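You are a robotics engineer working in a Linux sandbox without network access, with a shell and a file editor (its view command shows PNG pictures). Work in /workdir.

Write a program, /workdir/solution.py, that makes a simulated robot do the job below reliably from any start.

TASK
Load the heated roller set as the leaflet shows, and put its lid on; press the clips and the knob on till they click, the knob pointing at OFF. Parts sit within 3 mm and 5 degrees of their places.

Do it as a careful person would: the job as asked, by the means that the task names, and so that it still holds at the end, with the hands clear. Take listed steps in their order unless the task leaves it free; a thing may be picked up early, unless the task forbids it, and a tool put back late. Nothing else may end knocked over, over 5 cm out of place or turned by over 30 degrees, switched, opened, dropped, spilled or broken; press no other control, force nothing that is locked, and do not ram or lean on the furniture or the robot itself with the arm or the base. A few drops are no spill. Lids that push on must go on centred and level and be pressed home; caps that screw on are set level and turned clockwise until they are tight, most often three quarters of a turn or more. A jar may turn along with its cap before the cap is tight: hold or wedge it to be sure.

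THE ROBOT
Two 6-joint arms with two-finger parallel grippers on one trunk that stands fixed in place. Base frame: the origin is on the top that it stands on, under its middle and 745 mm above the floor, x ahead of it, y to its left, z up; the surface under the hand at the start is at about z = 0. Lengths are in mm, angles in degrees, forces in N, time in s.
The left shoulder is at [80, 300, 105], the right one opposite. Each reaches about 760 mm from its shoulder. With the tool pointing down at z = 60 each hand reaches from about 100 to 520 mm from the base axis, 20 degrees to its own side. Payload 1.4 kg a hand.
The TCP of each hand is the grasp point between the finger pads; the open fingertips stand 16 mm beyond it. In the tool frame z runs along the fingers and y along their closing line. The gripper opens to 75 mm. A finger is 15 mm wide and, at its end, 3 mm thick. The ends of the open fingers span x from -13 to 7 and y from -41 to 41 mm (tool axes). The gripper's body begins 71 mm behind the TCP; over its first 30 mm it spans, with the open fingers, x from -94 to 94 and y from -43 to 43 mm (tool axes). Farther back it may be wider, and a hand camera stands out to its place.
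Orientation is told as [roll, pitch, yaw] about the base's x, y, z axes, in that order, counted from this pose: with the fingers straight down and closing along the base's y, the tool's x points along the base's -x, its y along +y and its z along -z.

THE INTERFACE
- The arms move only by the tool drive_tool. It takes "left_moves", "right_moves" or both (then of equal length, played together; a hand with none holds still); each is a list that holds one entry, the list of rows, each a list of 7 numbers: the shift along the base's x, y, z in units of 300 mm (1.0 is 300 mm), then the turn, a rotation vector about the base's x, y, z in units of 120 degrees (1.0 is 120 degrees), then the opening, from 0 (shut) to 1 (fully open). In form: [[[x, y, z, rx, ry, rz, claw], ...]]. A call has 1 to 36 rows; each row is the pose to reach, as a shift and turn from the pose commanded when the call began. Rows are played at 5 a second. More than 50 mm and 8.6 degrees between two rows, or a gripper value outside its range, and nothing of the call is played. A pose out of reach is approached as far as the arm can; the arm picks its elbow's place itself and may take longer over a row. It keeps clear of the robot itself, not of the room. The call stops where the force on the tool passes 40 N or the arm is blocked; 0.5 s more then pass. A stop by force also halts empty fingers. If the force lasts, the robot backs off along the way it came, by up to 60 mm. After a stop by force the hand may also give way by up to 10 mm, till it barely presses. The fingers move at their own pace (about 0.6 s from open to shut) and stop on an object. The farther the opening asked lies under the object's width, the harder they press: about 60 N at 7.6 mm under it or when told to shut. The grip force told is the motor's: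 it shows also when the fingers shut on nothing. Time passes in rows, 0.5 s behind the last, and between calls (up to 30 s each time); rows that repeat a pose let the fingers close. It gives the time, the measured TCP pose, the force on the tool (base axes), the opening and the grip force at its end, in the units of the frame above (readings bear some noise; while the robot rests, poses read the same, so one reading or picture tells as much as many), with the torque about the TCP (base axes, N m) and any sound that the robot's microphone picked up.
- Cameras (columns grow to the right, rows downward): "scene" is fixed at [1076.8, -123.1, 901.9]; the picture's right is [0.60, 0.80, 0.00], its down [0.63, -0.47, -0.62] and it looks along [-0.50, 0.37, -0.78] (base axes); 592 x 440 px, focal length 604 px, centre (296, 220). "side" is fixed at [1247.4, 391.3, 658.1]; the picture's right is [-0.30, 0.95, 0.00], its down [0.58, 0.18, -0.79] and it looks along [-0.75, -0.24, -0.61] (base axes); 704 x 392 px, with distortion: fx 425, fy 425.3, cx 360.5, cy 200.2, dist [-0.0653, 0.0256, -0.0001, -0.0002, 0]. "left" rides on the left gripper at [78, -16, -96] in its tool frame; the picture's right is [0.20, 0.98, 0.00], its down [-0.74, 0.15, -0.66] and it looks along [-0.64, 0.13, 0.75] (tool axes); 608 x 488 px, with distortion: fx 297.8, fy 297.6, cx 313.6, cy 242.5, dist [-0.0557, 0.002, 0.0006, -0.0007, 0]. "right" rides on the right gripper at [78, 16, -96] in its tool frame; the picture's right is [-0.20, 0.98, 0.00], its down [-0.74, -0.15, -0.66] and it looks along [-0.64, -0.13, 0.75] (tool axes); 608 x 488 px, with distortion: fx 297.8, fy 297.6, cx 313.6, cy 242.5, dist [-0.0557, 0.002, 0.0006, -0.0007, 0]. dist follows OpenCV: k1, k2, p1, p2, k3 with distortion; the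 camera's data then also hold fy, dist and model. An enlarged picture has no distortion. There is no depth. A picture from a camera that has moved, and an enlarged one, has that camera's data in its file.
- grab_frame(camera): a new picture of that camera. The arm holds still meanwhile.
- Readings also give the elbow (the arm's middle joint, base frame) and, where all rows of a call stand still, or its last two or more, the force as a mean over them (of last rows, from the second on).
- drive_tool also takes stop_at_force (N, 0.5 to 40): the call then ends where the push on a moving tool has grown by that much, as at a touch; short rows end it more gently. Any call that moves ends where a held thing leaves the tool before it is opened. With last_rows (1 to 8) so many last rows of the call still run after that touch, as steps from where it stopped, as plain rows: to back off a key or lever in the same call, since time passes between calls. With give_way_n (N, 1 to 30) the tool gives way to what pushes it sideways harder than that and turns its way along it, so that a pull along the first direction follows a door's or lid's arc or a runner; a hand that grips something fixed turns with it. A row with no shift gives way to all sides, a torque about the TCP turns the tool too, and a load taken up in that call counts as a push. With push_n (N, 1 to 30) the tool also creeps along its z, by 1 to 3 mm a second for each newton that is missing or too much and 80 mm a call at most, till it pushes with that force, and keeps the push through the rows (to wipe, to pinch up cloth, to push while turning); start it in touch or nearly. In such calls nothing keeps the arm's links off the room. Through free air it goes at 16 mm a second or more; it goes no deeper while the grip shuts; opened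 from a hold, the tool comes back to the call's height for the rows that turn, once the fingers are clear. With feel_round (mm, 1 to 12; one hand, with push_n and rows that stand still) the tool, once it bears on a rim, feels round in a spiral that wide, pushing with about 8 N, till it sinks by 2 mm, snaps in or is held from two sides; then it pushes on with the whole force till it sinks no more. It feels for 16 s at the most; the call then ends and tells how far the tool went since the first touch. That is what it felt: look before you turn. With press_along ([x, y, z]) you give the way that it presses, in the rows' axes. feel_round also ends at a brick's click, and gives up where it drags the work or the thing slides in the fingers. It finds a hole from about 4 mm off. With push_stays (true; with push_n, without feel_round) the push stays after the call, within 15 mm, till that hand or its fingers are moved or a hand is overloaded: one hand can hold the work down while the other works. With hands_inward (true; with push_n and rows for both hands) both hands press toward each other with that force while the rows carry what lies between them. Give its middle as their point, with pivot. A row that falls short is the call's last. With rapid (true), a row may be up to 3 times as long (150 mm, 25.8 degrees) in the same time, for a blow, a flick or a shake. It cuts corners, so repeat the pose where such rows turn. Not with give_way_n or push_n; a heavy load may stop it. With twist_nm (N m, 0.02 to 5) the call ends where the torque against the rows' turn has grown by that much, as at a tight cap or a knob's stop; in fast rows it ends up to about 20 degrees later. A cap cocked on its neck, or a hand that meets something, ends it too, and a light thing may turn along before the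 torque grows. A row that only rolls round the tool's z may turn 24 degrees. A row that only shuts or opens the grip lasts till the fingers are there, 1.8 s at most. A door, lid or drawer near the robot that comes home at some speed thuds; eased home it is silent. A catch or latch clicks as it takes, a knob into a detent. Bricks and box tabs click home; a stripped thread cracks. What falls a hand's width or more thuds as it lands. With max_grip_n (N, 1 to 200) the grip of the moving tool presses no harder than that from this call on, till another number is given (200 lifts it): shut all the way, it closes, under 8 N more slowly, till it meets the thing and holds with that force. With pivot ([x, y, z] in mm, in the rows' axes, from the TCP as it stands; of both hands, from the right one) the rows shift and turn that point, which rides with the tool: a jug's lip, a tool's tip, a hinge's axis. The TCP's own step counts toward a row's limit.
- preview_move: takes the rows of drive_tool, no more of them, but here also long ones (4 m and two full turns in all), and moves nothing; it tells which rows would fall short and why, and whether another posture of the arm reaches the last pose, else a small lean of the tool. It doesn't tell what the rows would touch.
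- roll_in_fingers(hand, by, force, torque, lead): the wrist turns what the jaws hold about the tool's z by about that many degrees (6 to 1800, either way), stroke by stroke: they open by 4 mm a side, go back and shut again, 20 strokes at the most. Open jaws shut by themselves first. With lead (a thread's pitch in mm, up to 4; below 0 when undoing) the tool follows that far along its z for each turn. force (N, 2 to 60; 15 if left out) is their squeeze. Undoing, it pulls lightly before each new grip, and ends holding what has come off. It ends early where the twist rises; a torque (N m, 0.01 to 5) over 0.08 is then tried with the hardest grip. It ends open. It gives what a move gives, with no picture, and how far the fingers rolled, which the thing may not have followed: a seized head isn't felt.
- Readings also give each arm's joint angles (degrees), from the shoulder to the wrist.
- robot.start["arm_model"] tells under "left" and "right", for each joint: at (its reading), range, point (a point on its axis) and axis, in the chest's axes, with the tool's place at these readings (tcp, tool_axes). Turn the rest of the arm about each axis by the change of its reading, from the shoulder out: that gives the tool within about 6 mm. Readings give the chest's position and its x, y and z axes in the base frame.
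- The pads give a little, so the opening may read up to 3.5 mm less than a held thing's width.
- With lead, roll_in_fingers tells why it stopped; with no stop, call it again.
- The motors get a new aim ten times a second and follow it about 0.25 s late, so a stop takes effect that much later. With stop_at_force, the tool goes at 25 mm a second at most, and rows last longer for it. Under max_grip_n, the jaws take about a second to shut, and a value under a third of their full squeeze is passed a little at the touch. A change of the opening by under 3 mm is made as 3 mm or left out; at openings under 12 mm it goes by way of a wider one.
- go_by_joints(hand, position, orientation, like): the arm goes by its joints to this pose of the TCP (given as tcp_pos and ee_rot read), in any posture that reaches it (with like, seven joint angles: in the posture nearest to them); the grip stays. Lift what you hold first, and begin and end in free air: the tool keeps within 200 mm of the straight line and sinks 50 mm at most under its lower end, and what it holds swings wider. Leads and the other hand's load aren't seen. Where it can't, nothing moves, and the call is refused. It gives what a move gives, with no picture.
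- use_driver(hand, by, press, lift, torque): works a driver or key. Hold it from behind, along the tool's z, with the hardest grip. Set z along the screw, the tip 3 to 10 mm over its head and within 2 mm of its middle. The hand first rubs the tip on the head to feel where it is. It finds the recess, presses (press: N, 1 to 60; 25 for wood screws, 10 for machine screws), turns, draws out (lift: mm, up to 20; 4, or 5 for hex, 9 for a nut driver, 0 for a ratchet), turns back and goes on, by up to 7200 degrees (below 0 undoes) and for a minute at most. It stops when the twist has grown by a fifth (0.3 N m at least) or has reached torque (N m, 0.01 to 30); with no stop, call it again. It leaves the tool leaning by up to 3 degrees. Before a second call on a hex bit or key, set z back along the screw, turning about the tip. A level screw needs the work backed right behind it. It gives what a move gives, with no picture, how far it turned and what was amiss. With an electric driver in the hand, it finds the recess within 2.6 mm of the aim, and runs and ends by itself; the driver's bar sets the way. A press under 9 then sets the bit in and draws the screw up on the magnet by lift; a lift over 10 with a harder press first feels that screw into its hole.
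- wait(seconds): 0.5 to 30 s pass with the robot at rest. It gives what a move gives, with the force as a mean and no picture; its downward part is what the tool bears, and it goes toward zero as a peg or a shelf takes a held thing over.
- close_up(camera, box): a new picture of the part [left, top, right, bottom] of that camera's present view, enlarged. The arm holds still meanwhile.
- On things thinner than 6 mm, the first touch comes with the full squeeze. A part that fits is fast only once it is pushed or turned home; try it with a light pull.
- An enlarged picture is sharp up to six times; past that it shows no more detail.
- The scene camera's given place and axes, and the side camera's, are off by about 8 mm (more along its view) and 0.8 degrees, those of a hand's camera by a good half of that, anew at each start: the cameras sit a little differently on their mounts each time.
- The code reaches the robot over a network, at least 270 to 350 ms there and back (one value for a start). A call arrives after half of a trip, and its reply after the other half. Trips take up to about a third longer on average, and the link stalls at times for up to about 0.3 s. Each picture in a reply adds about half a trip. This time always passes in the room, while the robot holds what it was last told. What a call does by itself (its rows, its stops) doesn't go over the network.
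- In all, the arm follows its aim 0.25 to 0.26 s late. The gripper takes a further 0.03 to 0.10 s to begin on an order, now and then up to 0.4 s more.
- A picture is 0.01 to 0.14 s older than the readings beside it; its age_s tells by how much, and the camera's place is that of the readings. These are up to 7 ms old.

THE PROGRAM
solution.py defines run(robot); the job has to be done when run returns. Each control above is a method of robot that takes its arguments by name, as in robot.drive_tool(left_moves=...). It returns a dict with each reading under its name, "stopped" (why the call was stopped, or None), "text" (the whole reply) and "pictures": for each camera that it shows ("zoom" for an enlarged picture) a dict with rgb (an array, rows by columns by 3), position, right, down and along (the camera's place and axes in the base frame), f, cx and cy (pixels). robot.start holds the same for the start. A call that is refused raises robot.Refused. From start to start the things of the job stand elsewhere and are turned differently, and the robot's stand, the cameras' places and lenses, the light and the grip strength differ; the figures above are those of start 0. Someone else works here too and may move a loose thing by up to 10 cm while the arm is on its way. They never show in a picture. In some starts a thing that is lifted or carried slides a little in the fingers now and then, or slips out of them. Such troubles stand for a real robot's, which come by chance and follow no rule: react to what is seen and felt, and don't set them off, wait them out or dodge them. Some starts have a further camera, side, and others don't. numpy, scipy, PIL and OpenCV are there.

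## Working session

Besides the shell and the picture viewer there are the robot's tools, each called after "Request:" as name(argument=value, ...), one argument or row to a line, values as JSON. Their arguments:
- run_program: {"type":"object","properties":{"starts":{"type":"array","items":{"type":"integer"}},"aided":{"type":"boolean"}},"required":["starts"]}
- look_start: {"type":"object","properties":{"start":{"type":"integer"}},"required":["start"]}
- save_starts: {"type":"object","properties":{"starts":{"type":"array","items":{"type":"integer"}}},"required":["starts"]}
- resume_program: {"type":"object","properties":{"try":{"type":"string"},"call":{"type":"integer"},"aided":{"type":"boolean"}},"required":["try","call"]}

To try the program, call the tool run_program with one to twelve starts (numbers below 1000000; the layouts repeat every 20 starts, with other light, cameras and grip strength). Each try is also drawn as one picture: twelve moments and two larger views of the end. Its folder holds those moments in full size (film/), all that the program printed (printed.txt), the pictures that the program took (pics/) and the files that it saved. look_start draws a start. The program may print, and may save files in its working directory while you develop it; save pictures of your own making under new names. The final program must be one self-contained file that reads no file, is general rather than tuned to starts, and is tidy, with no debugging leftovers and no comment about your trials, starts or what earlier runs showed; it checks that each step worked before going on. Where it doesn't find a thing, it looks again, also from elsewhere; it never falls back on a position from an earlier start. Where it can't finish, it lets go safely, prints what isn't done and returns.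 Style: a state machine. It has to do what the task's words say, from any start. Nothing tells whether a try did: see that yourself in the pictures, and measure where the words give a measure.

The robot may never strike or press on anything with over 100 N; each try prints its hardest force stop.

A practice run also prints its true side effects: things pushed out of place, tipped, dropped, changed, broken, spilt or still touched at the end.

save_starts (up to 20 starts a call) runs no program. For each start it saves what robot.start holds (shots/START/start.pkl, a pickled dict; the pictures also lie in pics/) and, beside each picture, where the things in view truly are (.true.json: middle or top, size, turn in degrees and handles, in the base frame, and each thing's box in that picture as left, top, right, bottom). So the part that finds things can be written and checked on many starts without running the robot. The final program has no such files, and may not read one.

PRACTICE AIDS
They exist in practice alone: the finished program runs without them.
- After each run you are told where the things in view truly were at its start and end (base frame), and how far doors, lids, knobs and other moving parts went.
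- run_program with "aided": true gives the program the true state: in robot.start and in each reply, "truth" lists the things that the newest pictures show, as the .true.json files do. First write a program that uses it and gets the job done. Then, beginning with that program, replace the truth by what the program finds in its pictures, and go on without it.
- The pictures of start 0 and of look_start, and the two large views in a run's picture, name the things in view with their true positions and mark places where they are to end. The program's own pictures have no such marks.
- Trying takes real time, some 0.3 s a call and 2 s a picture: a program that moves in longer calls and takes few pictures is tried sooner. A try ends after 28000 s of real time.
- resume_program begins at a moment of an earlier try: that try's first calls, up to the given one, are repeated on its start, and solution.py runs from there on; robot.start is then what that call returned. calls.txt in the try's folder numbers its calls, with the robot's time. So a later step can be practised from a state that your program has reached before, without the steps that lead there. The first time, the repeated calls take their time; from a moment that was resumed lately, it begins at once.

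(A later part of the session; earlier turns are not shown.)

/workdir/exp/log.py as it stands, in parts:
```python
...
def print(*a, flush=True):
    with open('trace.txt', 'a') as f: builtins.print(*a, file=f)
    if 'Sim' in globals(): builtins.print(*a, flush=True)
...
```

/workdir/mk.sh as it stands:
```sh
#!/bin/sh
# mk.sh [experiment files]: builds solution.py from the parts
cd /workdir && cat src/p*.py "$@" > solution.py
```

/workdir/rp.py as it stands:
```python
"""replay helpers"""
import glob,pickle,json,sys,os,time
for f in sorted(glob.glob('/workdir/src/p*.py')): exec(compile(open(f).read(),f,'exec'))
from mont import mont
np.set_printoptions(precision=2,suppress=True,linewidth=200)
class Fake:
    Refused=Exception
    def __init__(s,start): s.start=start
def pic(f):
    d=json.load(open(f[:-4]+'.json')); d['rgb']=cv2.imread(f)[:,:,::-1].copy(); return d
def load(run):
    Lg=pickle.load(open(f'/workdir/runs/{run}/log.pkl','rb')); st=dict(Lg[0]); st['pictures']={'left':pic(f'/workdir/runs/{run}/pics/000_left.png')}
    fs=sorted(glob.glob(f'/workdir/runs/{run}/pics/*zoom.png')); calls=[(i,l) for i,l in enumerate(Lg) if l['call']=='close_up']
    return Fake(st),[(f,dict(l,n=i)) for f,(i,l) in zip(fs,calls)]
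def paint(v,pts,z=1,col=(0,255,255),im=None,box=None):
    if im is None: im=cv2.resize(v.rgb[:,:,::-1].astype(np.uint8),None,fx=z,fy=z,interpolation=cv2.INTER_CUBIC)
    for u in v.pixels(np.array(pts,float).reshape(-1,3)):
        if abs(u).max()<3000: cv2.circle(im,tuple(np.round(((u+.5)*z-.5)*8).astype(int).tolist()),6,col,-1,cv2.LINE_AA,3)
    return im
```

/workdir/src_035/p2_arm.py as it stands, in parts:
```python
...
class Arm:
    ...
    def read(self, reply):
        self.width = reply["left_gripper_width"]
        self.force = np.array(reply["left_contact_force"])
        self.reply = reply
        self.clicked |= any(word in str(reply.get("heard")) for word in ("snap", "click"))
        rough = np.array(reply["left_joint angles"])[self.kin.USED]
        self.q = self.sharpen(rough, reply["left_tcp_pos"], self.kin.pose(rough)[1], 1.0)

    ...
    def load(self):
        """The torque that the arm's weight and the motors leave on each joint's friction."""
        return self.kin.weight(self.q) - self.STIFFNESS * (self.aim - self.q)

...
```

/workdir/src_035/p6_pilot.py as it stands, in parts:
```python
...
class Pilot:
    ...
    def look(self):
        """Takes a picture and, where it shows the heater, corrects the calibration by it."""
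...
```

```bash
cd /workdir && cat > /tmp/q2.py <<'EOF'
import glob,re
import numpy as np
n=0;low=[]
for f in sorted(glob.glob('/workdir/runs/03[0245]_start*/trace.txt')):
    st=None; first=False
    L=open(f).read().split('\n')
    for i,l in enumerate(L):
        m=re.match(r'\[(\d+) .*\] (\w+)',l)
        if m: st=m.group(2); k=m.group(1)
        if l.startswith('  look'): first=True; look=l
        m=re.match(r'    fit (clip|knob) \[(.*)\] (\S+) (\S+) moved \[(.*)\]',l)
        if m and st in('carry','align') and first:
            first=False; n+=1
            if float(m.group(3))<.77:
                print(f.split('/')[-2],k,st,look[:70]); 
                for x in L[i:i+4]:
                    if x.startswith('    fit'): print('     ',x)
                    else: break
print(n)
EOF
python3 /tmp/q2.py | cut -c1-130 | tail -60; grep -c "look #" /tmp/m_h2.txt; awk '/look #/{n++} /look #378/{print n}' /tmp/m_h2.txt; ls /tmp/dryh2 | wc -l
```

```text
032_start84 400 carry   look #402 due seen at [379.4 142.9 129.2] lean 40 heading 3
          fit clip [382.8 143.9  98.5] 0.65 0.67 moved [-0.9  0.8  1.1]
          fit clip [381.8 143.8  94. ] 0.98 0.78 moved [-1.8  0.7 -3.4]
032_start99 437 carry   look #439 due seen at [400.9 134.  138.8] lean 29 heading -0
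          fit clip [404.  133.4  97.1] 0.71 0.87 moved [ 1.4 -0.6 -1.7]
          fit clip [404.6 133.5 102.5] 0.98 0.73 moved [ 2.1 -0.5  3.7]
034_start9 107 carry   look #109 due seen at [400.1  64.1 130.9] lean 24 heading 1
          fit clip [406.1  61.2  96.5] 0.66 0.78 moved [ 0.3 -2.9 -0. ]
          fit clip [406.5  61.6  98.4] 0.71 0.68 moved [ 0.8 -2.6  1.9]
          fit clip [406.3  61.2  97.9] 0.75 0.67 moved [ 0.5 -2.9 10.3]
          fit clip [405.7  60.8  90.1] 0.60 0.87 moved [-0.  -3.3 11.5]
034_start9 110 align   look #112 due seen at [421.7  71.5 107.3] lean 22 heading 5
          fit clip [427.1  69.5  73.5] 0.72 0.77 moved [ 0.2 -0.   0.7]
          fit clip [427.1  69.3  74.7] 0.76 0.68 moved [ 0.2 -0.2  2. ]
          fit clip [427.5  69.4  67.1] 0.56 0.87 moved [ 0.6 -0.1  3.4]
          fit clip [429.6  69.7  68.9] 0.60 0.87 moved [ 2.8  0.1 14.1]
400
156
110
170
```

```bash
cd /workdir && cat > /tmp/q3.py <<'EOF'
import glob,re,pickle
for f in sorted(glob.glob('/workdir/runs/0[23][0-9]_start*/log.pkl')):
    try: L=pickle.load(open(f,'rb'))
    except Exception as e: continue
    for k,d in enumerate(L):
        if d.get('stopped') and 'left the tool' in d['stopped']:
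            p=[x for x in L[:k] if 'left_gripper_width' in x][-1]
            print(f.split('/')[-2],k,'t',d['time'],'width before',p['left_gripper_width'],'from',p['left_tcp_pos'],'at',d['left_tcp_pos'],d['stopped'][:18],d.get('heard'))
EOF
python3 /tmp/q3.py | cut -c1-190; sed -n 1,30p src/p1_kin.py
```

```text
025_start36 77 t 171.5 width before 31.9 from [284.8, 219.0, 82.8] at [342.5, 184.9, 151.0] stopped in row 6 ( None
026_start42 58 t 127.6 width before 32.0 from [275.5, 193.3, 84.5] at [291.4, 177.8, 133.5] stopped in row 6 ( None
029_start33 86 t 209.8 width before 32.0 from [276.9, 214.5, 90.8] at [297.7, 197.0, 137.9] stopped in row 6 ( None
030_start51 521 t 1046.4 width before 26.9 from [247.1, 87.5, 125.1] at [243.2, 89.8, 191.2] stopped in row 7 ( None
030_start54 64 t 141.4 width before 31.8 from [344.7, 282.6, 79.5] at [575.5, 221.1, 192.7] stopped in row 8 ( thud
030_start65 200 t 429.1 width before 26.2 from [336.7, 136.3, 63.7] at [334.9, 136.4, 91.0] stopped in row 6 ( None
030_start75 136 t 292.4 width before 26.5 from [276.6, 283.6, 58.9] at [277.3, 284.1, 85.2] stopped in row 6 ( None
032_start85 41 t 95.6 width before 31.7 from [342.7, 266.9, 83.8] at [529.0, 212.8, 180.3] stopped in row 7 ( None
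032_start85 530 t 1055.2 width before 26.7 from [249.8, 148.0, 104.0] at [251.9, 147.8, 132.4] stopped in row 7 ( None
035_start0 131 t 328.6 width before 31.7 from [283.7, 184.5, 96.4] at [453.2, 132.8, 182.2] stopped in row 11  None
035_start2 227 t 678.7 width before 26.0 from [275.7, 62.3, 62.0] at [277.3, 62.7, 88.5] stopped in row 7 ( None
035_start6 540 t 1136.5 width before 26.6 from [786.5, 239.7, 123.3] at [781.4, 239.7, 207.4] stopped in row 8 ( None
"""Loads the heated roller set with the left arm: rollers, clips, knob, lid.

Lengths are in mm, angles in degrees and forces in N.
"""
from functools import cached_property, partial
from itertools import islice, product

import cv2
import numpy as np
from scipy.spatial.transform import Rotation

X, Y, Z = np.eye(3)
SHOULDER, WRIST = np.eye(6)[[1, 3]]


def turn(axis, degrees):
    """Rotation matrices about the x, y or z axis (0, 1, 2)."""
    angle = np.radians(degrees)
    i, j = (axis + 1) % 3, (axis + 2) % 3
    m = np.zeros(np.shape(angle) + (3, 3))
    m[..., axis, axis] = 1
    m[..., i, i] = m[..., j, j] = np.cos(angle)
    m[..., j, i] = np.sin(angle)
    m[..., i, j] = -np.sin(angle)
    return m


def spin(vector):
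    """Rotation matrix of a rotation vector."""
    return cv2.Rodrigues(np.radians(np.asarray(vector, float)))[0]
```

```bash
cd /workdir && ./mk.sh && awk 'length>100' solution.py; wc -l solution.py; python3 - <<'EOF'
import re,ast
s=open('solution.py').read()
t=ast.parse(s)
names=set()
for n in ast.walk(t):
    if isinstance(n,(ast.FunctionDef,ast.ClassDef)): names.add(n.name)
    if isinstance(n,ast.Name) and isinstance(n.ctx,ast.Store): names.add(n.id)
    if isinstance(n,ast.Attribute) and isinstance(n.ctx,ast.Store): names.add(n.attr)
    if isinstance(n,ast.alias): names.add(n.asname or n.name)
    if isinstance(n,ast.arg): names.add(n.arg)
print([n for n in sorted(names) if len(re.findall(r'\b'+re.escape(n)+r'\b',s))<2])
EOF
grep -n "#" solution.py | cut -c1-140; grep -nE "open\(|pickle|truth|print\(" solution.py; sed -n '/^class Part/,/^class Clip/p' src/p4_things.py
```

```text
2271 solution.py
['PURPLE', '__add__', '__getitem__', '__matmul__']
267:# Kinds of edge. A GLOSSY one is looked for as DARK but measured as ANY, since it may glare.
1165:    # Sections through a finger: z, least x, greatest x, thickness.
1487:    # Where the camera looks for parts: x, y, heading, lean, distance.
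1550:    # Finding things
1734:    # Fetching a part
1831:    # The heater, and the far lid
1973:    # Carrying a part
2078:    # Putting it on
2242:    # Troubles and the end
1538:            print("Not done:", ", ".join(job.name for job in self.jobs))
1544:            print(f"{state.__name__}: {trouble}")
class Part(Thing):
    """A loose thing that goes on the heater; its origin is the middle of its foot.

    SYMMETRY: the turn that leaves it alike. FLATS: the turn from one flat to the next, if any.
    TWIST: how far it may turn in the fingers.
    GRASP, LEANS, SPINS: where the TCP takes it, and from which ways.
    HOVER, ENTRY: the heights over its seat at which it is clear, and meets what guides it.
    STOPS: the heights between those two at which the way down is checked.
    DEPTHS: the heights over its seat between which it is taken down to be let go.
    ENGAGED: the height under which its seat keeps it upright.
    RELEASE: how far the fingers then open. PRESS: where the TCP takes it to press it home.
    LEVER: the mm that a degree of turn counts for.
    GIVE: how far the fingers may shut under its width. stance: how it is looked for.
    lift: how much higher it is taken when it lies, so that the fingertips clear the mat.
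    doubtful: whether it takes a closer look to tell if it stands.
    """

    colour, weight, stance, lift, doubtful = DARK, 0.0, Pose(), 0.0, False
    SYMMETRY, FLATS, TWIST, LEVER, GIVE, CLICKS = 360, None, 0.8, 0.35, 9, False
    RANGE, CELL, TURN_STEP, STOPS = 420, 4, 30, ()
    RESTING = np.array([5, 5, 1, 0.4, 0.4, 10])

    @property
    def middle(self):
        return self.world(self.bounds.mean(0))

    @property
    def clear_level(self):
        """The height at which the hand is clear of it."""
        return self.place[2] + self.bounds[1, 2] + 13

    @property
    def lies(self):
        return self.axes[2, 2] < 0.5

    @property
    def held_badly(self):
        """Whether it has slid down to the fingertips."""
        return self.hold.inverse().place[2] > self.GRASP[2] + 10

    def twin(self):
        """A new, upright part of the same kind."""
        return type(self)()

    def swing(self, degrees):
        """Turns it about the upright line through its middle."""
        self.move_to(Pose(self.middle, turn(2, degrees)) @ (self + -self.middle))

    def grasps(self):
        """Tool poses in the part's axes, by lean and spin, with their spins and drawbacks."""
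        leans, spins = np.meshgrid(self.LEANS, self.SPINS, indexing="ij")
        drawbacks = 0.35 * abs(leans) + 2 * abs(wrap(spins, self.FLATS or 1))
        places = turn(2, spins) @ self.GRASP + self.lies * self.lift * self.axes[2]
        return Pose(places, hand_axes(spins, leans)), spins, drawbacks

    def squeeze(self, hand):
        """The hand has shut on the part, which centres it and turns its flats to the pads."""
        self.attach(hand)
        if self.FLATS:
            skew = wrap(bearing(self.hold.axes[1]) - 90, self.FLATS)
            self.hold.axes = self.hold.axes @ turn(2, skew)
        self.hold.place[1] -= self.hold.world(self.GRASP[2] * Z)[1]

    def stands_out(self, edges, view, things):
        """Which edges are in sight and not seen against a part of the same colour."""
        seen = self.in_sight(edges[:, :3], view, things)
        beyond = edges[:, :3] + 2 * (edges[:, :3] - view.place)
        for other in things:
            if other is not self and other.colour == self.colour:
                seen &= ~shaded(other.local(edges[:, :3]), other.local(beyond), other.solids, 1.5)
        return seen

    def fit(self, views, things, spread=None, frame=np.eye(3), reach=5.0):
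        """Moves the part to where its edges show in some views, if they do.

        The spread tells how far it may be off along and about the frame's axes.
        Gives the share of the edges in sight that fit, and how well it is in sight.
        """
        before, middle = self + 0, self.middle
        basis = np.kron(np.eye(2), frame) * (self.RESTING if spread is None else spread)
        state, fitting, in_sight = np.zeros(6), 0, 0
        for share in (1, 0.5, 0.25, 0):
            sightings, fitting, in_sight = [], 0, 0
            for view in views:
                edges = self.world_edges(view)
                seen = self.stands_out(edges, view, things)
                limit = max(share * reach * view.focal / max(norm(middle - view.place), 40), 2.5)
                sightings.append(Sighting(view, self, edges[seen], limit))
                in_sight += seen.sum() / np.clip(len(edges), 30, 60)
            sought = sum(sighting.sought for sighting in sightings)
            if sought < 12 or sum(len(sighting.points) for sighting in sightings) < 8:
                break
            for _ in range(3):
                miss, twists, weights = map(np.concatenate, zip(
                    *(sighting.misses(middle) for sighting in sightings)))
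                rows = twists @ basis
                state = np.linalg.solve(np.eye(6) + rows.T * weights @ rows,
                                        rows.T * weights @ (rows @ state - miss))
                shift, swing = np.split(basis @ state, 2)
                self.place = middle + shift + spin(swing) @ (before.place - middle)
                self.axes = spin(swing) @ before.axes
            fitting = (abs(miss) < 0.7 + 0.4 * norm(twists[:, :3])).sum() / sought
        if fitting < 0.55 or state @ state > 25:
            self.move_to(before)
            return min(fitting, 0.5), in_sight
        return fitting, in_sight

    def hunt(self, view, middle, half, cell, step):
        """Sets the part on its best-showing pose in a square of places; gives its score."""
        span = np.arange(-half, half + 0.01, cell)
        shifts = np.array(list(product(span, span, [0])))
        swings = wrap(np.arange(0, self.SYMMETRY, step), self.SYMMETRY)
        best = (-1, None)
        for heading in bearing(self.axes[:, 1]) - 90 + swings:
            self.move_to(Pose(middle, turn(2, heading)) @ self.stance)
            scores = view.votes(self.world_edges(view), shifts, 0.8 * cell)
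            if scores.max() > best[0]:
                best = (scores.max(), self + shifts[scores.argmax()])
        self.move_to(best[1])
        return best[0]

    def refine(self, view):
        """Hunts more finely, close to where the part is."""
        cell, middle = 0.375 * self.CELL, (self @ self.stance.inverse()).place
        return self.hunt(view, middle, 3 * cell, cell, min(self.TURN_STEP, 30) / 2.5)


class Fallen(Part):
    """A part on its side that is taken only to get it to a better place.

    It is taken across its length or by its ends, at OFFSETS from its middle and SKEWS.
    """

    held_badly, by_ends, FLATS, OFFSETS, SKEWS = True, False, None, (0,), (0,)

    def grasps(self):
        ways = np.array(list(product((0, 180), self.SKEWS, self.OFFSETS)))
        leans, index = np.meshgrid(range(-40, 61, 10), range(len(ways)), indexing="ij")
        ends, skews, along = np.moveaxis(ways[index], -1, 0)
        spins, along = ends + skews + 90 * self.by_ends, along * (not self.by_ends)
        places = self.world(self.GRASP + along[..., None] * Z) + self.lift * Z
        poses = Pose(places, hand_axes(bearing(self.axes[:, 2]) + spins, leans))
        return self.inverse() @ poses, spins, 0.35 * abs(leans) + 0.2 * abs(along) + abs(skews)

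    def squeeze(self, hand):
        self.swing(wrap(bearing(hand.axes[:, 1]) - bearing(self.axes[:, 2]), 90))
        Part.squeeze(self, hand)


class Roller(Part):
    SYMMETRY, HEIGHT = 10, 62.0
    GRASP, LEANS, SPINS = np.array([0, 0, 52]), [*range(20, 73, 4), 90, -90], range(0, 360, 10)
    HOVER, ENTRY, ENGAGED, DEPTHS, RELEASE = 54, 45, 35, (16, 30), 10

    def __init__(self, size):
        self.colour, self.radius = size, 16.5 - 3 * size
        self.width, self.lift = 2 * self.radius, 20.5 - self.radius
        self.name = ("large", "medium", "small")[size] + " roller"
        self.on_its_side = Pose([-self.HEIGHT / 2, 0, self.radius], turn(1, 90))
        super().__init__([cylinder(0, 0, self.radius, (0, self.HEIGHT))])

    def twin(self):
        return Roller(self.colour)

    def as_fallen(self, by_ends):
        return FallenRoller(self.colour, by_ends)

    def squeeze(self, hand):
        """The pads also lay its axis in their plane."""
        axis, closing, gripped = self.axes[:, 2], hand.axes[:, 1], self.world(self.GRASP)
        self.axes = spin(np.degrees(axis @ closing) * np.cross(closing, axis)) @ self.axes
        self.place = gripped - self.axes @ self.GRASP
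        super().squeeze(hand)

    def edges(self, eye):
        """Seen at a glancing angle the top loses its colour, and its whole rim shows."""
        top, slant = self.HEIGHT * Z, (eye[2] - self.HEIGHT) / norm(eye[:2])
        edges = [circle(top, self.radius, 24, ANY) if 0.02 < slant < 0.35
                 else rim(top, self.radius, 24, self.colour, eye, 1),
                 flanks(9 * Z, self.radius - 1.2, 42, 9, self.colour, eye)]
        if not isinstance(self.carrier, Heater):
            edges.append(rim(0 * Z, self.radius, 24, self.colour, eye, -1))
        if slant > 0.35:
            edges.append(circle(top, 3.1, 8, BRIGHT))
        return np.vstack(edges)


class FallenRoller(Fallen, Roller):
    """Either end may be its top."""

    SYMMETRY, TURN_STEP, OFFSETS = 180, 15, (-22, 0, 22)
    GRASP = np.array([0, 0, Roller.HEIGHT / 2])

    def __init__(self, size, by_ends=False):
        super().__init__(size)
        self.stance, self.by_ends = self.on_its_side, by_ends
        if by_ends:
            self.width = self.HEIGHT

    def edges(self, eye):
        edges = super().edges(eye)
        return edges[edges[:, 9] != BRIGHT]


class Clip(Part):
```

```bash
cd /workdir && ./mk.sh && cp solution.py final_036.py && rm -rf src_036 && cp -r src src_036; pkill -f sim.py; md5sum solution.py
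```

```text
df3df1e96e55eae92decae605110ead5  solution.py
```

Request:
run_program(
  starts=[116,117,118,119,120,121,122,123,124,125,126,127],
)

```text
start 116: the program ran to its end; ended at 1107 s after 542 calls; force stops 0; side effects: none; picture: runs/036_start116/film.png
truly, at the start (base frame, mm): roller heater middle [550.0, 142.0, 53.0], turned 180.0 degrees; large roller middle [345.0, 282.0, 40.0], turned -180.0 degrees; large roller middle [279.0, 216.0, 40.0], turned 180.0 degrees; large roller middle [213.0, 150.0, 40.0], turned 180.0 degrees; roller lid middle [825.0, 182.0, 57.0], turned -90.0 degrees; large roller middle [345.0, 84.0, 40.0], turned 180.0 degrees; medium roller middle [279.0, 282.0, 40.0], turned -180.0 degrees; medium roller middle [213.0, 216.0, 40.0], turned 180.0 degrees; medium roller middle [345.0, 150.0, 40.0], turned 180.0 degrees; medium roller middle [279.0, 84.0, 40.0], turned 180.0 degrees; small roller middle [213.0, 282.0, 40.0], turned -180.0 degrees; small roller middle [345.0, 216.0, 40.0], turned 180.0 degrees; small roller middle [279.0, 150.0, 40.0], turned 180.0 degrees; small roller middle [213.0, 84.0, 40.0], turned 180.0 degrees; roller clip middle [670.0, 287.0, 27.0], turned -175.0 degrees; roller clip middle [610.0, 287.0, 27.0], turned 172.0 degrees
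truly, at the end (base frame, mm): roller heater middle [550.0, 142.0, 53.0], turned -180.0 degrees; large roller middle [666.0, 90.0, 82.0], turned -151.0 degrees; large roller middle [563.0, 90.0, 82.0], turned 143.0 degrees; large roller middle [511.0, 90.0, 82.0], turned -124.0 degrees; roller lid middle [589.0, 142.0, 99.0], turned 0.0 degrees; large roller middle [614.0, 91.0, 82.0], turned 151.0 degrees; medium roller middle [562.0, 142.0, 82.0], turned 136.0 degrees; medium roller middle [666.0, 142.0, 82.0], turned 133.0 degrees; medium roller middle [510.0, 142.0, 82.0], turned 167.0 degrees; medium roller middle [614.0, 142.0, 82.0], turned 153.0 degrees; small roller middle [511.0, 194.0, 82.0], turned 110.0 degrees; small roller middle [614.0, 194.0, 82.0], turned -175.0 degrees; small roller middle [562.0, 194.0, 82.0], turned -159.0 degrees; small roller middle [666.0, 194.0, 82.0], turned -155.0 degrees; roller clip middle [432.0, 172.0, 69.0], turned -180.0 degrees; roller clip middle [432.0, 138.0, 69.0], turned -180.0 degrees
approach: things are not where they were

start 117: the program ran to its end; ended at 1000 s after 481 calls; force stops 0; side effects: none; picture: runs/036_start117/film.png
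truly, at the start (base frame, mm): roller heater middle [550.0, 142.0, 53.0], turned 180.0 degrees; large roller middle [345.0, 282.0, 40.0], turned -180.0 degrees; large roller middle [279.0, 216.0, 40.0], turned 180.0 degrees; large roller middle [213.0, 150.0, 40.0], turned 180.0 degrees; roller lid middle [825.0, 182.0, 57.0], turned -90.0 degrees; large roller middle [345.0, 84.0, 40.0], turned 180.0 degrees; medium roller middle [279.0, 282.0, 40.0], turned -180.0 degrees; medium roller middle [213.0, 216.0, 40.0], turned 180.0 degrees; medium roller middle [345.0, 150.0, 40.0], turned 180.0 degrees; medium roller middle [279.0, 84.0, 40.0], turned 180.0 degrees; small roller middle [213.0, 282.0, 40.0], turned -180.0 degrees; small roller middle [345.0, 216.0, 40.0], turned 180.0 degrees; small roller middle [279.0, 150.0, 40.0], turned 180.0 degrees; small roller middle [213.0, 84.0, 40.0], turned 180.0 degrees; roller clip middle [670.0, 287.0, 27.0], turned -175.0 degrees; roller clip middle [610.0, 287.0, 27.0], turned 172.0 degrees
truly, at the end (base frame, mm): roller heater middle [550.0, 142.0, 53.0], turned -180.0 degrees; large roller middle [666.0, 90.0, 82.0], turned -176.0 degrees; large roller middle [562.0, 90.0, 82.0], turned 139.0 degrees; large roller middle [510.0, 90.0, 82.0], turned 112.0 degrees; roller lid middle [589.0, 142.0, 99.0], turned -179.0 degrees; large roller middle [614.0, 90.0, 82.0], turned 154.0 degrees; medium roller middle [666.0, 142.0, 82.0], turned -126.0 degrees; medium roller middle [510.0, 142.0, 82.0], turned -117.0 degrees; medium roller middle [562.0, 142.0, 82.0], turned -128.0 degrees; medium roller middle [614.0, 141.0, 82.0], turned 162.0 degrees; small roller middle [510.0, 194.0, 82.0], turned 106.0 degrees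; small roller middle [562.0, 194.0, 82.0], turned -165.0 degrees; small roller middle [666.0, 194.0, 82.0], turned -158.0 degrees; small roller middle [614.0, 194.0, 82.0], turned -124.0 degrees; roller clip middle [432.0, 172.0, 69.0], turned 180.0 degrees; roller clip middle [432.0, 138.0, 69.0], turned -180.0 degrees

start 118: the program ran to its end; ended at 1163 s after 561 calls; force stops 0; side effects: none; picture: runs/036_start118/film.png
truly, at the start (base frame, mm): roller heater middle [550.0, 142.0, 53.0], turned 180.0 degrees; large roller middle [345.0, 282.0, 40.0], turned -180.0 degrees; large roller middle [279.0, 216.0, 40.0], turned 180.0 degrees; large roller middle [213.0, 150.0, 40.0], turned 180.0 degrees; roller lid middle [825.0, 182.0, 57.0], turned -90.0 degrees; large roller middle [345.0, 84.0, 40.0], turned 180.0 degrees; medium roller middle [279.0, 282.0, 40.0], turned -180.0 degrees; medium roller middle [213.0, 216.0, 40.0], turned 180.0 degrees; medium roller middle [345.0, 150.0, 40.0], turned 180.0 degrees; medium roller middle [279.0, 84.0, 40.0], turned 180.0 degrees; small roller middle [213.0, 282.0, 40.0], turned -180.0 degrees; small roller middle [345.0, 216.0, 40.0], turned 180.0 degrees; small roller middle [279.0, 150.0, 40.0], turned 180.0 degrees; small roller middle [213.0, 84.0, 40.0], turned 180.0 degrees; roller clip middle [670.0, 287.0, 27.0], turned -175.0 degrees; roller clip middle [610.0, 287.0, 27.0], turned 172.0 degrees
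truly, at the end (base frame, mm): roller heater middle [550.0, 142.0, 53.0], turned -180.0 degrees; large roller middle [666.0, 90.0, 82.0], turned 171.0 degrees; large roller middle [614.0, 90.0, 82.0], turned 142.0 degrees; large roller middle [511.0, 90.0, 82.0], turned 101.0 degrees; roller lid middle [587.0, 142.0, 99.0], turned 180.0 degrees; large roller middle [562.0, 90.0, 82.0], turned 134.0 degrees; medium roller middle [666.0, 142.0, 82.0], turned -122.0 degrees; medium roller middle [510.0, 142.0, 82.0], turned -123.0 degrees; medium roller middle [614.0, 142.0, 82.0], turned -112.0 degrees; medium roller middle [562.0, 142.0, 82.0], turned 162.0 degrees; small roller middle [510.0, 194.0, 82.0], turned -124.0 degrees; small roller middle [562.0, 194.0, 82.0], turned -170.0 degrees; small roller middle [614.0, 195.0, 82.0], turned -156.0 degrees; small roller middle [666.0, 194.0, 82.0], turned -125.0 degrees; roller clip middle [432.0, 172.0, 69.0], turned 180.0 degrees; roller clip middle [432.0, 138.0, 69.0], turned 180.0 degrees
approach: things are not where they were
make_room: the knob is out of reach

start 119: the program ran to its end; ended at 1020 s after 512 calls; force stops 0; side effects: none; picture: runs/036_start119/film.png
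truly, at the start (base frame, mm): roller heater middle [550.0, 142.0, 53.0], turned 180.0 degrees; large roller middle [345.0, 282.0, 40.0], turned -180.0 degrees; large roller middle [279.0, 216.0, 40.0], turned 180.0 degrees; large roller middle [213.0, 150.0, 40.0], turned 180.0 degrees; roller lid middle [825.0, 182.0, 57.0], turned -90.0 degrees; large roller middle [345.0, 84.0, 40.0], turned 180.0 degrees; medium roller middle [279.0, 282.0, 40.0], turned -180.0 degrees; medium roller middle [213.0, 216.0, 40.0], turned 180.0 degrees; medium roller middle [345.0, 150.0, 40.0], turned 180.0 degrees; medium roller middle [279.0, 84.0, 40.0], turned 180.0 degrees; small roller middle [213.0, 282.0, 40.0], turned -180.0 degrees; small roller middle [345.0, 216.0, 40.0], turned 180.0 degrees; small roller middle [279.0, 150.0, 40.0], turned 180.0 degrees; small roller middle [213.0, 84.0, 40.0], turned 180.0 degrees; roller clip middle [670.0, 287.0, 27.0], turned -175.0 degrees; roller clip middle [610.0, 287.0, 27.0], turned 172.0 degrees
truly, at the end (base frame, mm): roller heater middle [550.0, 142.0, 53.0], turned -180.0 degrees; large roller middle [666.0, 90.0, 82.0], turned 171.0 degrees; large roller middle [614.0, 90.0, 82.0], turned 150.0 degrees; large roller middle [510.0, 89.0, 82.0], turned -120.0 degrees; roller lid middle [588.0, 142.0, 99.0], turned -179.0 degrees; large roller middle [561.0, 90.0, 82.0], turned 146.0 degrees; medium roller middle [614.0, 142.0, 82.0], turned 139.0 degrees; medium roller middle [510.0, 142.0, 82.0], turned -109.0 degrees; medium roller middle [562.0, 142.0, 82.0], turned -124.0 degrees; medium roller middle [666.0, 142.0, 82.0], turned 147.0 degrees; small roller middle [511.0, 194.0, 82.0], turned 101.0 degrees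; small roller middle [562.0, 193.0, 82.0], turned 171.0 degrees; small roller middle [614.0, 194.0, 82.0], turned -160.0 degrees; small roller middle [666.0, 194.0, 82.0], turned -138.0 degrees; roller clip middle [432.0, 138.0, 69.0], turned -178.0 degrees; roller clip middle [432.0, 172.0, 69.0], turned -180.0 degrees
approach: things are not where they were

start 120: the program ran to its end; ended at 1185 s after 598 calls; force stops 0; side effects: none; picture: runs/036_start120/film.png
truly, at the start (base frame, mm): roller heater middle [552.0, 121.0, 53.0], turned -179.0 degrees; large roller middle [345.0, 258.0, 40.0], turned -179.0 degrees; large roller middle [280.0, 191.0, 40.0], turned -179.0 degrees; large roller middle [215.0, 124.0, 40.0], turned -179.0 degrees; roller lid middle [827.0, 166.0, 57.0], turned -89.0 degrees; large roller middle [348.0, 60.0, 40.0], turned -179.0 degrees; medium roller middle [279.0, 257.0, 40.0], turned -179.0 degrees; medium roller middle [214.0, 190.0, 40.0], turned -179.0 degrees; medium roller middle [347.0, 126.0, 40.0], turned -179.0 degrees; medium roller middle [282.0, 59.0, 40.0], turned -179.0 degrees; small roller middle [213.0, 256.0, 40.0], turned -179.0 degrees; small roller middle [346.0, 192.0, 40.0], turned -179.0 degrees; small roller middle [281.0, 125.0, 40.0], turned -179.0 degrees; small roller middle [217.0, 58.0, 40.0], turned -179.0 degrees; roller clip middle [670.0, 268.0, 27.0], turned -174.0 degrees; roller clip middle [610.0, 267.0, 27.0], turned 173.0 degrees
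truly, at the end (base frame, mm): roller heater middle [552.0, 121.0, 53.0], turned -179.0 degrees; large roller middle [669.0, 71.0, 82.0], turned -115.0 degrees; large roller middle [617.0, 71.0, 82.0], turned 145.0 degrees; large roller middle [513.0, 68.0, 82.0], turned -123.0 degrees; roller lid middle [589.0, 121.0, 99.0], turned 1.0 degrees; large roller middle [565.0, 69.0, 82.0], turned 139.0 degrees; medium roller middle [669.0, 124.0, 82.0], turned -116.0 degrees; medium roller middle [512.0, 120.0, 82.0], turned -109.0 degrees; medium roller middle [617.0, 123.0, 82.0], turned -124.0 degrees; medium roller middle [564.0, 122.0, 82.0], turned 152.0 degrees; small roller middle [511.0, 173.0, 82.0], turned 111.0 degrees; small roller middle [564.0, 174.0, 82.0], turned -167.0 degrees; small roller middle [616.0, 174.0, 82.0], turned -147.0 degrees; small roller middle [667.0, 175.0, 82.0], turned -134.0 degrees; roller clip middle [434.0, 149.0, 69.0], turned -179.0 degrees; roller clip middle [435.0, 115.0, 69.0], turned -179.0 degrees
align: the arm was stopped: stopped in row 6 (left hand): the held thing left the tool; the commanded pose is now the measured one
approach: things are not where they were

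start 121: the program ran to its end; ended at 1109 s after 534 calls; force stops 0; side effects: none; picture: runs/036_start121/film.png
truly, at the start (base frame, mm): roller heater middle [553.0, 137.0, 53.0], turned 180.0 degrees; large roller middle [349.0, 278.0, 40.0], turned 180.0 degrees; large roller middle [283.0, 213.0, 40.0], turned 180.0 degrees; large roller middle [216.0, 147.0, 40.0], turned 180.0 degrees; roller lid middle [829.0, 175.0, 57.0], turned -90.0 degrees; large roller middle [348.0, 80.0, 40.0], turned 180.0 degrees; medium roller middle [283.0, 279.0, 40.0], turned 180.0 degrees; medium roller middle [217.0, 213.0, 40.0], turned 180.0 degrees; medium roller middle [348.0, 146.0, 40.0], turned 180.0 degrees; medium roller middle [282.0, 81.0, 40.0], turned 180.0 degrees; small roller middle [217.0, 279.0, 40.0], turned 180.0 degrees; small roller middle [349.0, 212.0, 40.0], turned 180.0 degrees; small roller middle [282.0, 147.0, 40.0], turned 180.0 degrees; small roller middle [216.0, 81.0, 40.0], turned 180.0 degrees; roller clip middle [674.0, 281.0, 27.0], turned -175.0 degrees; roller clip middle [614.0, 281.0, 27.0], turned 172.0 degrees
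truly, at the end (base frame, mm): roller heater middle [553.0, 137.0, 53.0], turned 180.0 degrees; large roller middle [669.0, 84.0, 82.0], turned 172.0 degrees; large roller middle [513.0, 85.0, 82.0], turned 154.0 degrees; large roller middle [617.0, 84.0, 82.0], turned -124.0 degrees; roller lid middle [590.0, 136.0, 99.0], turned -1.0 degrees; large roller middle [565.0, 85.0, 82.0], turned 142.0 degrees; medium roller middle [669.0, 137.0, 82.0], turned -132.0 degrees; medium roller middle [514.0, 137.0, 82.0], turned -118.0 degrees; medium roller middle [565.0, 136.0, 82.0], turned -126.0 degrees; medium roller middle [617.0, 136.0, 82.0], turned 167.0 degrees; small roller middle [514.0, 189.0, 82.0], turned 117.0 degrees; small roller middle [566.0, 189.0, 82.0], turned -169.0 degrees; small roller middle [670.0, 188.0, 82.0], turned -171.0 degrees; small roller middle [618.0, 189.0, 82.0], turned -145.0 degrees; roller clip middle [435.0, 168.0, 69.0], turned -180.0 degrees; roller clip middle [435.0, 134.0, 69.0], turned -179.0 degrees

start 122: the program ran to its end; ended at 1056 s after 527 calls; force stops 0; side effects: none; picture: runs/036_start122/film.png
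truly, at the start (base frame, mm): roller heater middle [548.0, 119.0, 53.0], turned 180.0 degrees; large roller middle [343.0, 260.0, 40.0], turned 180.0 degrees; large roller middle [277.0, 194.0, 40.0], turned 180.0 degrees; large roller middle [211.0, 129.0, 40.0], turned 180.0 degrees; roller lid middle [823.0, 159.0, 57.0], turned -90.0 degrees; large roller middle [343.0, 62.0, 40.0], turned 180.0 degrees; medium roller middle [277.0, 260.0, 40.0], turned 180.0 degrees; medium roller middle [211.0, 195.0, 40.0], turned 180.0 degrees; medium roller middle [343.0, 128.0, 40.0], turned 180.0 degrees; medium roller middle [277.0, 62.0, 40.0], turned 180.0 degrees; small roller middle [211.0, 261.0, 40.0], turned 180.0 degrees; small roller middle [343.0, 194.0, 40.0], turned 180.0 degrees; small roller middle [277.0, 128.0, 40.0], turned 180.0 degrees; small roller middle [211.0, 63.0, 40.0], turned 180.0 degrees; roller clip middle [668.0, 264.0, 27.0], turned -175.0 degrees; roller clip middle [608.0, 264.0, 27.0], turned 172.0 degrees
truly, at the end (base frame, mm): roller heater middle [548.0, 119.0, 53.0], turned 180.0 degrees; large roller middle [664.0, 66.0, 82.0], turned -145.0 degrees; large roller middle [559.0, 67.0, 82.0], turned 136.0 degrees; large roller middle [508.0, 68.0, 82.0], turned -134.0 degrees; roller lid middle [585.0, 119.0, 99.0], turned 0.0 degrees; large roller middle [611.0, 67.0, 82.0], turned 149.0 degrees; medium roller middle [663.0, 119.0, 82.0], turned -124.0 degrees; medium roller middle [560.0, 120.0, 82.0], turned -118.0 degrees; medium roller middle [508.0, 120.0, 82.0], turned 167.0 degrees; medium roller middle [611.0, 119.0, 82.0], turned 147.0 degrees; small roller middle [508.0, 172.0, 82.0], turned 117.0 degrees;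 small roller middle [560.0, 172.0, 82.0], turned -174.0 degrees; small roller middle [611.0, 171.0, 82.0], turned -149.0 degrees; small roller middle [664.0, 171.0, 82.0], turned -142.0 degrees; roller clip middle [430.0, 150.0, 69.0], turned -180.0 degrees; roller clip middle [430.0, 116.0, 69.0], turned 179.0 degrees

start 123: the program ran to its end; ended at 1032 s after 511 calls; force stops 0; side effects: none; picture: runs/036_start123/film.png
truly, at the start (base frame, mm): roller heater middle [549.0, 124.0, 53.0], turned -179.0 degrees; large roller middle [342.0, 260.0, 40.0], turned -179.0 degrees; large roller middle [277.0, 193.0, 40.0], turned -179.0 degrees; large roller middle [212.0, 126.0, 40.0], turned -179.0 degrees; roller lid middle [823.0, 168.0, 57.0], turned -89.0 degrees; large roller middle [345.0, 62.0, 40.0], turned -179.0 degrees; medium roller middle [276.0, 259.0, 40.0], turned -179.0 degrees; medium roller middle [211.0, 192.0, 40.0], turned -179.0 degrees; medium roller middle [344.0, 128.0, 40.0], turned -179.0 degrees; medium roller middle [279.0, 61.0, 40.0], turned -179.0 degrees; small roller middle [210.0, 258.0, 40.0], turned -179.0 degrees; small roller middle [343.0, 194.0, 40.0], turned -179.0 degrees; small roller middle [278.0, 127.0, 40.0], turned -179.0 degrees; small roller middle [213.0, 60.0, 40.0], turned -179.0 degrees; roller clip middle [666.0, 271.0, 27.0], turned -174.0 degrees; roller clip middle [606.0, 270.0, 27.0], turned 173.0 degrees
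truly, at the end (base frame, mm): roller heater middle [549.0, 124.0, 53.0], turned -179.0 degrees; large roller middle [666.0, 74.0, 82.0], turned -166.0 degrees; large roller middle [509.0, 71.0, 82.0], turned 146.0 degrees; large roller middle [562.0, 72.0, 82.0], turned -123.0 degrees; roller lid middle [587.0, 123.0, 99.0], turned 1.0 degrees; large roller middle [614.0, 72.0, 82.0], turned 139.0 degrees; medium roller middle [665.0, 126.0, 82.0], turned -142.0 degrees; medium roller middle [509.0, 123.0, 82.0], turned -131.0 degrees; medium roller middle [561.0, 124.0, 82.0], turned -114.0 degrees; medium roller middle [612.0, 125.0, 82.0], turned 151.0 degrees; small roller middle [508.0, 175.0, 82.0], turned -123.0 degrees; small roller middle [560.0, 176.0, 82.0], turned -179.0 degrees; small roller middle [664.0, 178.0, 82.0], turned -167.0 degrees; small roller middle [612.0, 177.0, 82.0], turned -144.0 degrees; roller clip middle [431.0, 151.0, 69.0], turned -179.0 degrees; roller clip middle [431.0, 117.0, 69.0], turned -179.0 degrees

start 124: the program ran to its end; ended at 1244 s after 574 calls; force stops 0; side effects: none; picture: runs/036_start124/film.png
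truly, at the start (base frame, mm): roller heater middle [553.0, 117.0, 53.0], turned -178.0 degrees; large roller middle [343.0, 249.0, 40.0], turned -178.0 degrees; large roller middle [280.0, 180.0, 40.0], turned -178.0 degrees; large roller middle [216.0, 112.0, 40.0], turned -178.0 degrees; roller lid middle [827.0, 167.0, 57.0], turned -88.0 degrees; large roller middle [351.0, 51.0, 40.0], turned -178.0 degrees; medium roller middle [277.0, 246.0, 40.0], turned -178.0 degrees; medium roller middle [214.0, 178.0, 40.0], turned -178.0 degrees; medium roller middle [348.0, 117.0, 40.0], turned -178.0 degrees; medium roller middle [285.0, 48.0, 40.0], turned -178.0 degrees; small roller middle [211.0, 244.0, 40.0], turned -178.0 degrees; small roller middle [346.0, 183.0, 40.0], turned -178.0 degrees; small roller middle [282.0, 114.0, 40.0], turned -178.0 degrees; small roller middle [219.0, 46.0, 40.0], turned -178.0 degrees; roller clip middle [668.0, 266.0, 27.0], turned -173.0 degrees; roller clip middle [608.0, 264.0, 27.0], turned 174.0 degrees
truly, at the end (base frame, mm): roller heater middle [560.0, 107.0, 53.0], turned -173.0 degrees; large roller middle [629.0, 62.0, 82.0], turned -116.0 degrees; large roller middle [577.0, 56.0, 82.0], turned 150.0 degrees; large roller middle [681.0, 68.0, 82.0], turned -132.0 degrees; roller lid middle [796.0, 248.0, 57.0], turned -90.0 degrees; large roller middle [526.0, 51.0, 82.0], turned -113.0 degrees; medium roller middle [675.0, 119.0, 82.0], turned -116.0 degrees; medium roller middle [520.0, 102.0, 82.0], turned -93.0 degrees; medium roller middle [624.0, 114.0, 82.0], turned -109.0 degrees; medium roller middle [571.0, 108.0, 82.0], turned 152.0 degrees; small roller middle [515.0, 154.0, 82.0], turned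 116.0 degrees; small roller middle [566.0, 160.0, 82.0], turned -180.0 degrees; small roller middle [617.0, 165.0, 82.0], turned -151.0 degrees; small roller middle [669.0, 171.0, 82.0], turned -128.0 degrees; roller clip middle [668.0, 266.0, 27.0], turned -173.0 degrees; roller clip middle [608.0, 264.0, 27.0], turned 174.0 degrees
align: the hand does not come to its place
approach: things are not where they were
verify: the arm was stopped: a pose was out of reach
verify: the clip is not on its seat
search: the heater is not where it was
align: the hand does not come to its place
align: the hand does not come to its place
align: the hand does not come to its place
align: the hand does not come to its place
align: the hand does not come to its place
align: the hand does not come to its place
align: the hand does not come to its place
align: the hand does not come to its place
align: the hand does not come to its place
Not done: clip, clip, clip, clip, knob, lid

start 125: the program ran to its end; ended at 1096 s after 553 calls; force stops 0; side effects: none; picture: runs/036_start125/film.png
truly, at the start (base frame, mm): roller heater middle [544.0, 125.0, 53.0], turned 179.0 degrees; large roller middle [341.0, 268.0, 40.0], turned 179.0 degrees; large roller middle [274.0, 203.0, 40.0], turned 179.0 degrees; large roller middle [208.0, 138.0, 40.0], turned 179.0 degrees; roller lid middle [820.0, 162.0, 57.0], turned -91.0 degrees; large roller middle [339.0, 70.0, 40.0], turned 179.0 degrees; medium roller middle [275.0, 269.0, 40.0], turned 179.0 degrees; medium roller middle [208.0, 204.0, 40.0], turned 179.0 degrees; medium roller middle [339.0, 136.0, 40.0], turned 179.0 degrees; medium roller middle [273.0, 71.0, 40.0], turned 179.0 degrees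; small roller middle [209.0, 270.0, 40.0], turned 179.0 degrees; small roller middle [340.0, 202.0, 40.0], turned 179.0 degrees; small roller middle [274.0, 137.0, 40.0], turned 179.0 degrees; small roller middle [207.0, 72.0, 40.0], turned 179.0 degrees; roller clip middle [666.0, 269.0, 27.0], turned -176.0 degrees; roller clip middle [606.0, 269.0, 27.0], turned 171.0 degrees
truly, at the end (base frame, mm): roller heater middle [544.0, 125.0, 53.0], turned 179.0 degrees; large roller middle [660.0, 72.0, 82.0], turned -177.0 degrees; large roller middle [607.0, 73.0, 82.0], turned 149.0 degrees; large roller middle [503.0, 73.0, 82.0], turned -128.0 degrees; roller lid middle [583.0, 124.0, 99.0], turned -1.0 degrees; large roller middle [555.0, 73.0, 82.0], turned 139.0 degrees; medium roller middle [660.0, 124.0, 82.0], turned -109.0 degrees; medium roller middle [556.0, 125.0, 82.0], turned -121.0 degrees; medium roller middle [505.0, 126.0, 82.0], turned 173.0 degrees; medium roller middle [609.0, 125.0, 82.0], turned 153.0 degrees; small roller middle [506.0, 178.0, 82.0], turned -116.0 degrees; small roller middle [557.0, 177.0, 82.0], turned 179.0 degrees; small roller middle [609.0, 176.0, 82.0], turned -147.0 degrees; small roller middle [661.0, 176.0, 82.0], turned -132.0 degrees; roller clip middle [427.0, 157.0, 69.0], turned 180.0 degrees; roller clip middle [426.0, 123.0, 69.0], turned 179.0 degrees

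start 126: the program ran to its end; ended at 1112 s after 546 calls; force stops 0; side effects: none; picture: runs/036_start126/film.png
truly, at the start (base frame, mm): roller heater middle [546.0, 123.0, 53.0], turned 178.0 degrees; large roller middle [346.0, 269.0, 40.0], turned 178.0 degrees; large roller middle [278.0, 206.0, 40.0], turned 178.0 degrees; large roller middle [210.0, 142.0, 40.0], turned 178.0 degrees; roller lid middle [822.0, 154.0, 57.0], turned -92.0 degrees; large roller middle [339.0, 72.0, 40.0], turned 178.0 degrees; medium roller middle [280.0, 272.0, 40.0], turned 178.0 degrees; medium roller middle [212.0, 208.0, 40.0], turned 178.0 degrees; medium roller middle [341.0, 137.0, 40.0], turned 178.0 degrees; medium roller middle [273.0, 74.0, 40.0], turned 178.0 degrees; small roller middle [214.0, 274.0, 40.0], turned 178.0 degrees; small roller middle [344.0, 203.0, 40.0], turned 178.0 degrees; small roller middle [276.0, 140.0, 40.0], turned 178.0 degrees; small roller middle [207.0, 76.0, 40.0], turned 178.0 degrees; roller clip middle [671.0, 264.0, 27.0], turned -177.0 degrees; roller clip middle [611.0, 266.0, 27.0], turned 170.0 degrees
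truly, at the end (base frame, mm): roller heater middle [544.0, 96.0, 53.0], turned 177.0 degrees; large roller middle [657.0, 39.0, 82.0], turned 179.0 degrees; large roller middle [553.0, 44.0, 82.0], turned 139.0 degrees; large roller middle [605.0, 41.0, 82.0], turned -124.0 degrees; roller lid middle [581.0, 96.0, 99.0], turned -3.0 degrees; large roller middle [501.0, 46.0, 82.0], turned 135.0 degrees; medium roller middle [659.0, 91.0, 82.0], turned -128.0 degrees; medium roller middle [503.0, 99.0, 82.0], turned -114.0 degrees; medium roller middle [607.0, 94.0, 82.0], turned -123.0 degrees; medium roller middle [555.0, 96.0, 82.0], turned 154.0 degrees; small roller middle [506.0, 150.0, 82.0], turned -131.0 degrees; small roller middle [558.0, 148.0, 82.0], turned 179.0 degrees; small roller middle [610.0, 145.0, 82.0], turned -150.0 degrees; small roller middle [661.0, 143.0, 82.0], turned -152.0 degrees; roller clip middle [427.0, 132.0, 69.0], turned 178.0 degrees; roller clip middle [425.0, 98.0, 69.0], turned 178.0 degrees
calibrate: the heater is not where it was

start 127: the program ran to its end; ended at 1117 s after 556 calls; force stops 0; side effects: none; picture: runs/036_start127/film.png
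truly, at the start (base frame, mm): roller heater middle [551.0, 112.0, 53.0], turned 180.0 degrees; large roller middle [347.0, 253.0, 40.0], turned 180.0 degrees; large roller middle [280.0, 187.0, 40.0], turned 180.0 degrees; large roller middle [214.0, 121.0, 40.0], turned 180.0 degrees; roller lid middle [826.0, 151.0, 57.0], turned -90.0 degrees; large roller middle [346.0, 55.0, 40.0], turned 180.0 degrees; medium roller middle [281.0, 253.0, 40.0], turned 180.0 degrees; medium roller middle [214.0, 187.0, 40.0], turned 180.0 degrees; medium roller middle [346.0, 121.0, 40.0], turned 180.0 degrees; medium roller middle [280.0, 55.0, 40.0], turned 180.0 degrees; small roller middle [215.0, 253.0, 40.0], turned 180.0 degrees; small roller middle [346.0, 187.0, 40.0], turned 180.0 degrees; small roller middle [280.0, 121.0, 40.0], turned 180.0 degrees; small roller middle [214.0, 55.0, 40.0], turned 180.0 degrees; roller clip middle [672.0, 257.0, 27.0], turned -175.0 degrees; roller clip middle [612.0, 257.0, 27.0], turned 172.0 degrees
truly, at the end (base frame, mm): roller heater middle [551.0, 112.0, 53.0], turned 180.0 degrees; large roller middle [667.0, 60.0, 82.0], turned -164.0 degrees; large roller middle [615.0, 60.0, 82.0], turned 147.0 degrees; large roller middle [511.0, 60.0, 82.0], turned -124.0 degrees; roller lid middle [588.0, 112.0, 99.0], turned 0.0 degrees; large roller middle [562.0, 60.0, 82.0], turned 138.0 degrees; medium roller middle [667.0, 112.0, 82.0], turned -120.0 degrees; medium roller middle [511.0, 112.0, 82.0], turned -110.0 degrees; medium roller middle [615.0, 112.0, 82.0], turned -126.0 degrees; medium roller middle [563.0, 112.0, 82.0], turned -173.0 degrees; small roller middle [511.0, 164.0, 82.0], turned 98.0 degrees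; small roller middle [563.0, 164.0, 82.0], turned 177.0 degrees; small roller middle [667.0, 164.0, 82.0], turned -157.0 degrees; small roller middle [615.0, 164.0, 82.0], turned -134.0 degrees; roller clip middle [433.0, 108.0, 69.0], turned 180.0 degrees; roller clip middle [433.0, 74.0, 69.0], turned -180.0 degrees
approach: the clip is not where it was
grasp: the arm was stopped: stopped in row 7 (left hand): the arm was blocked; the commanded pose is now the measured one
```

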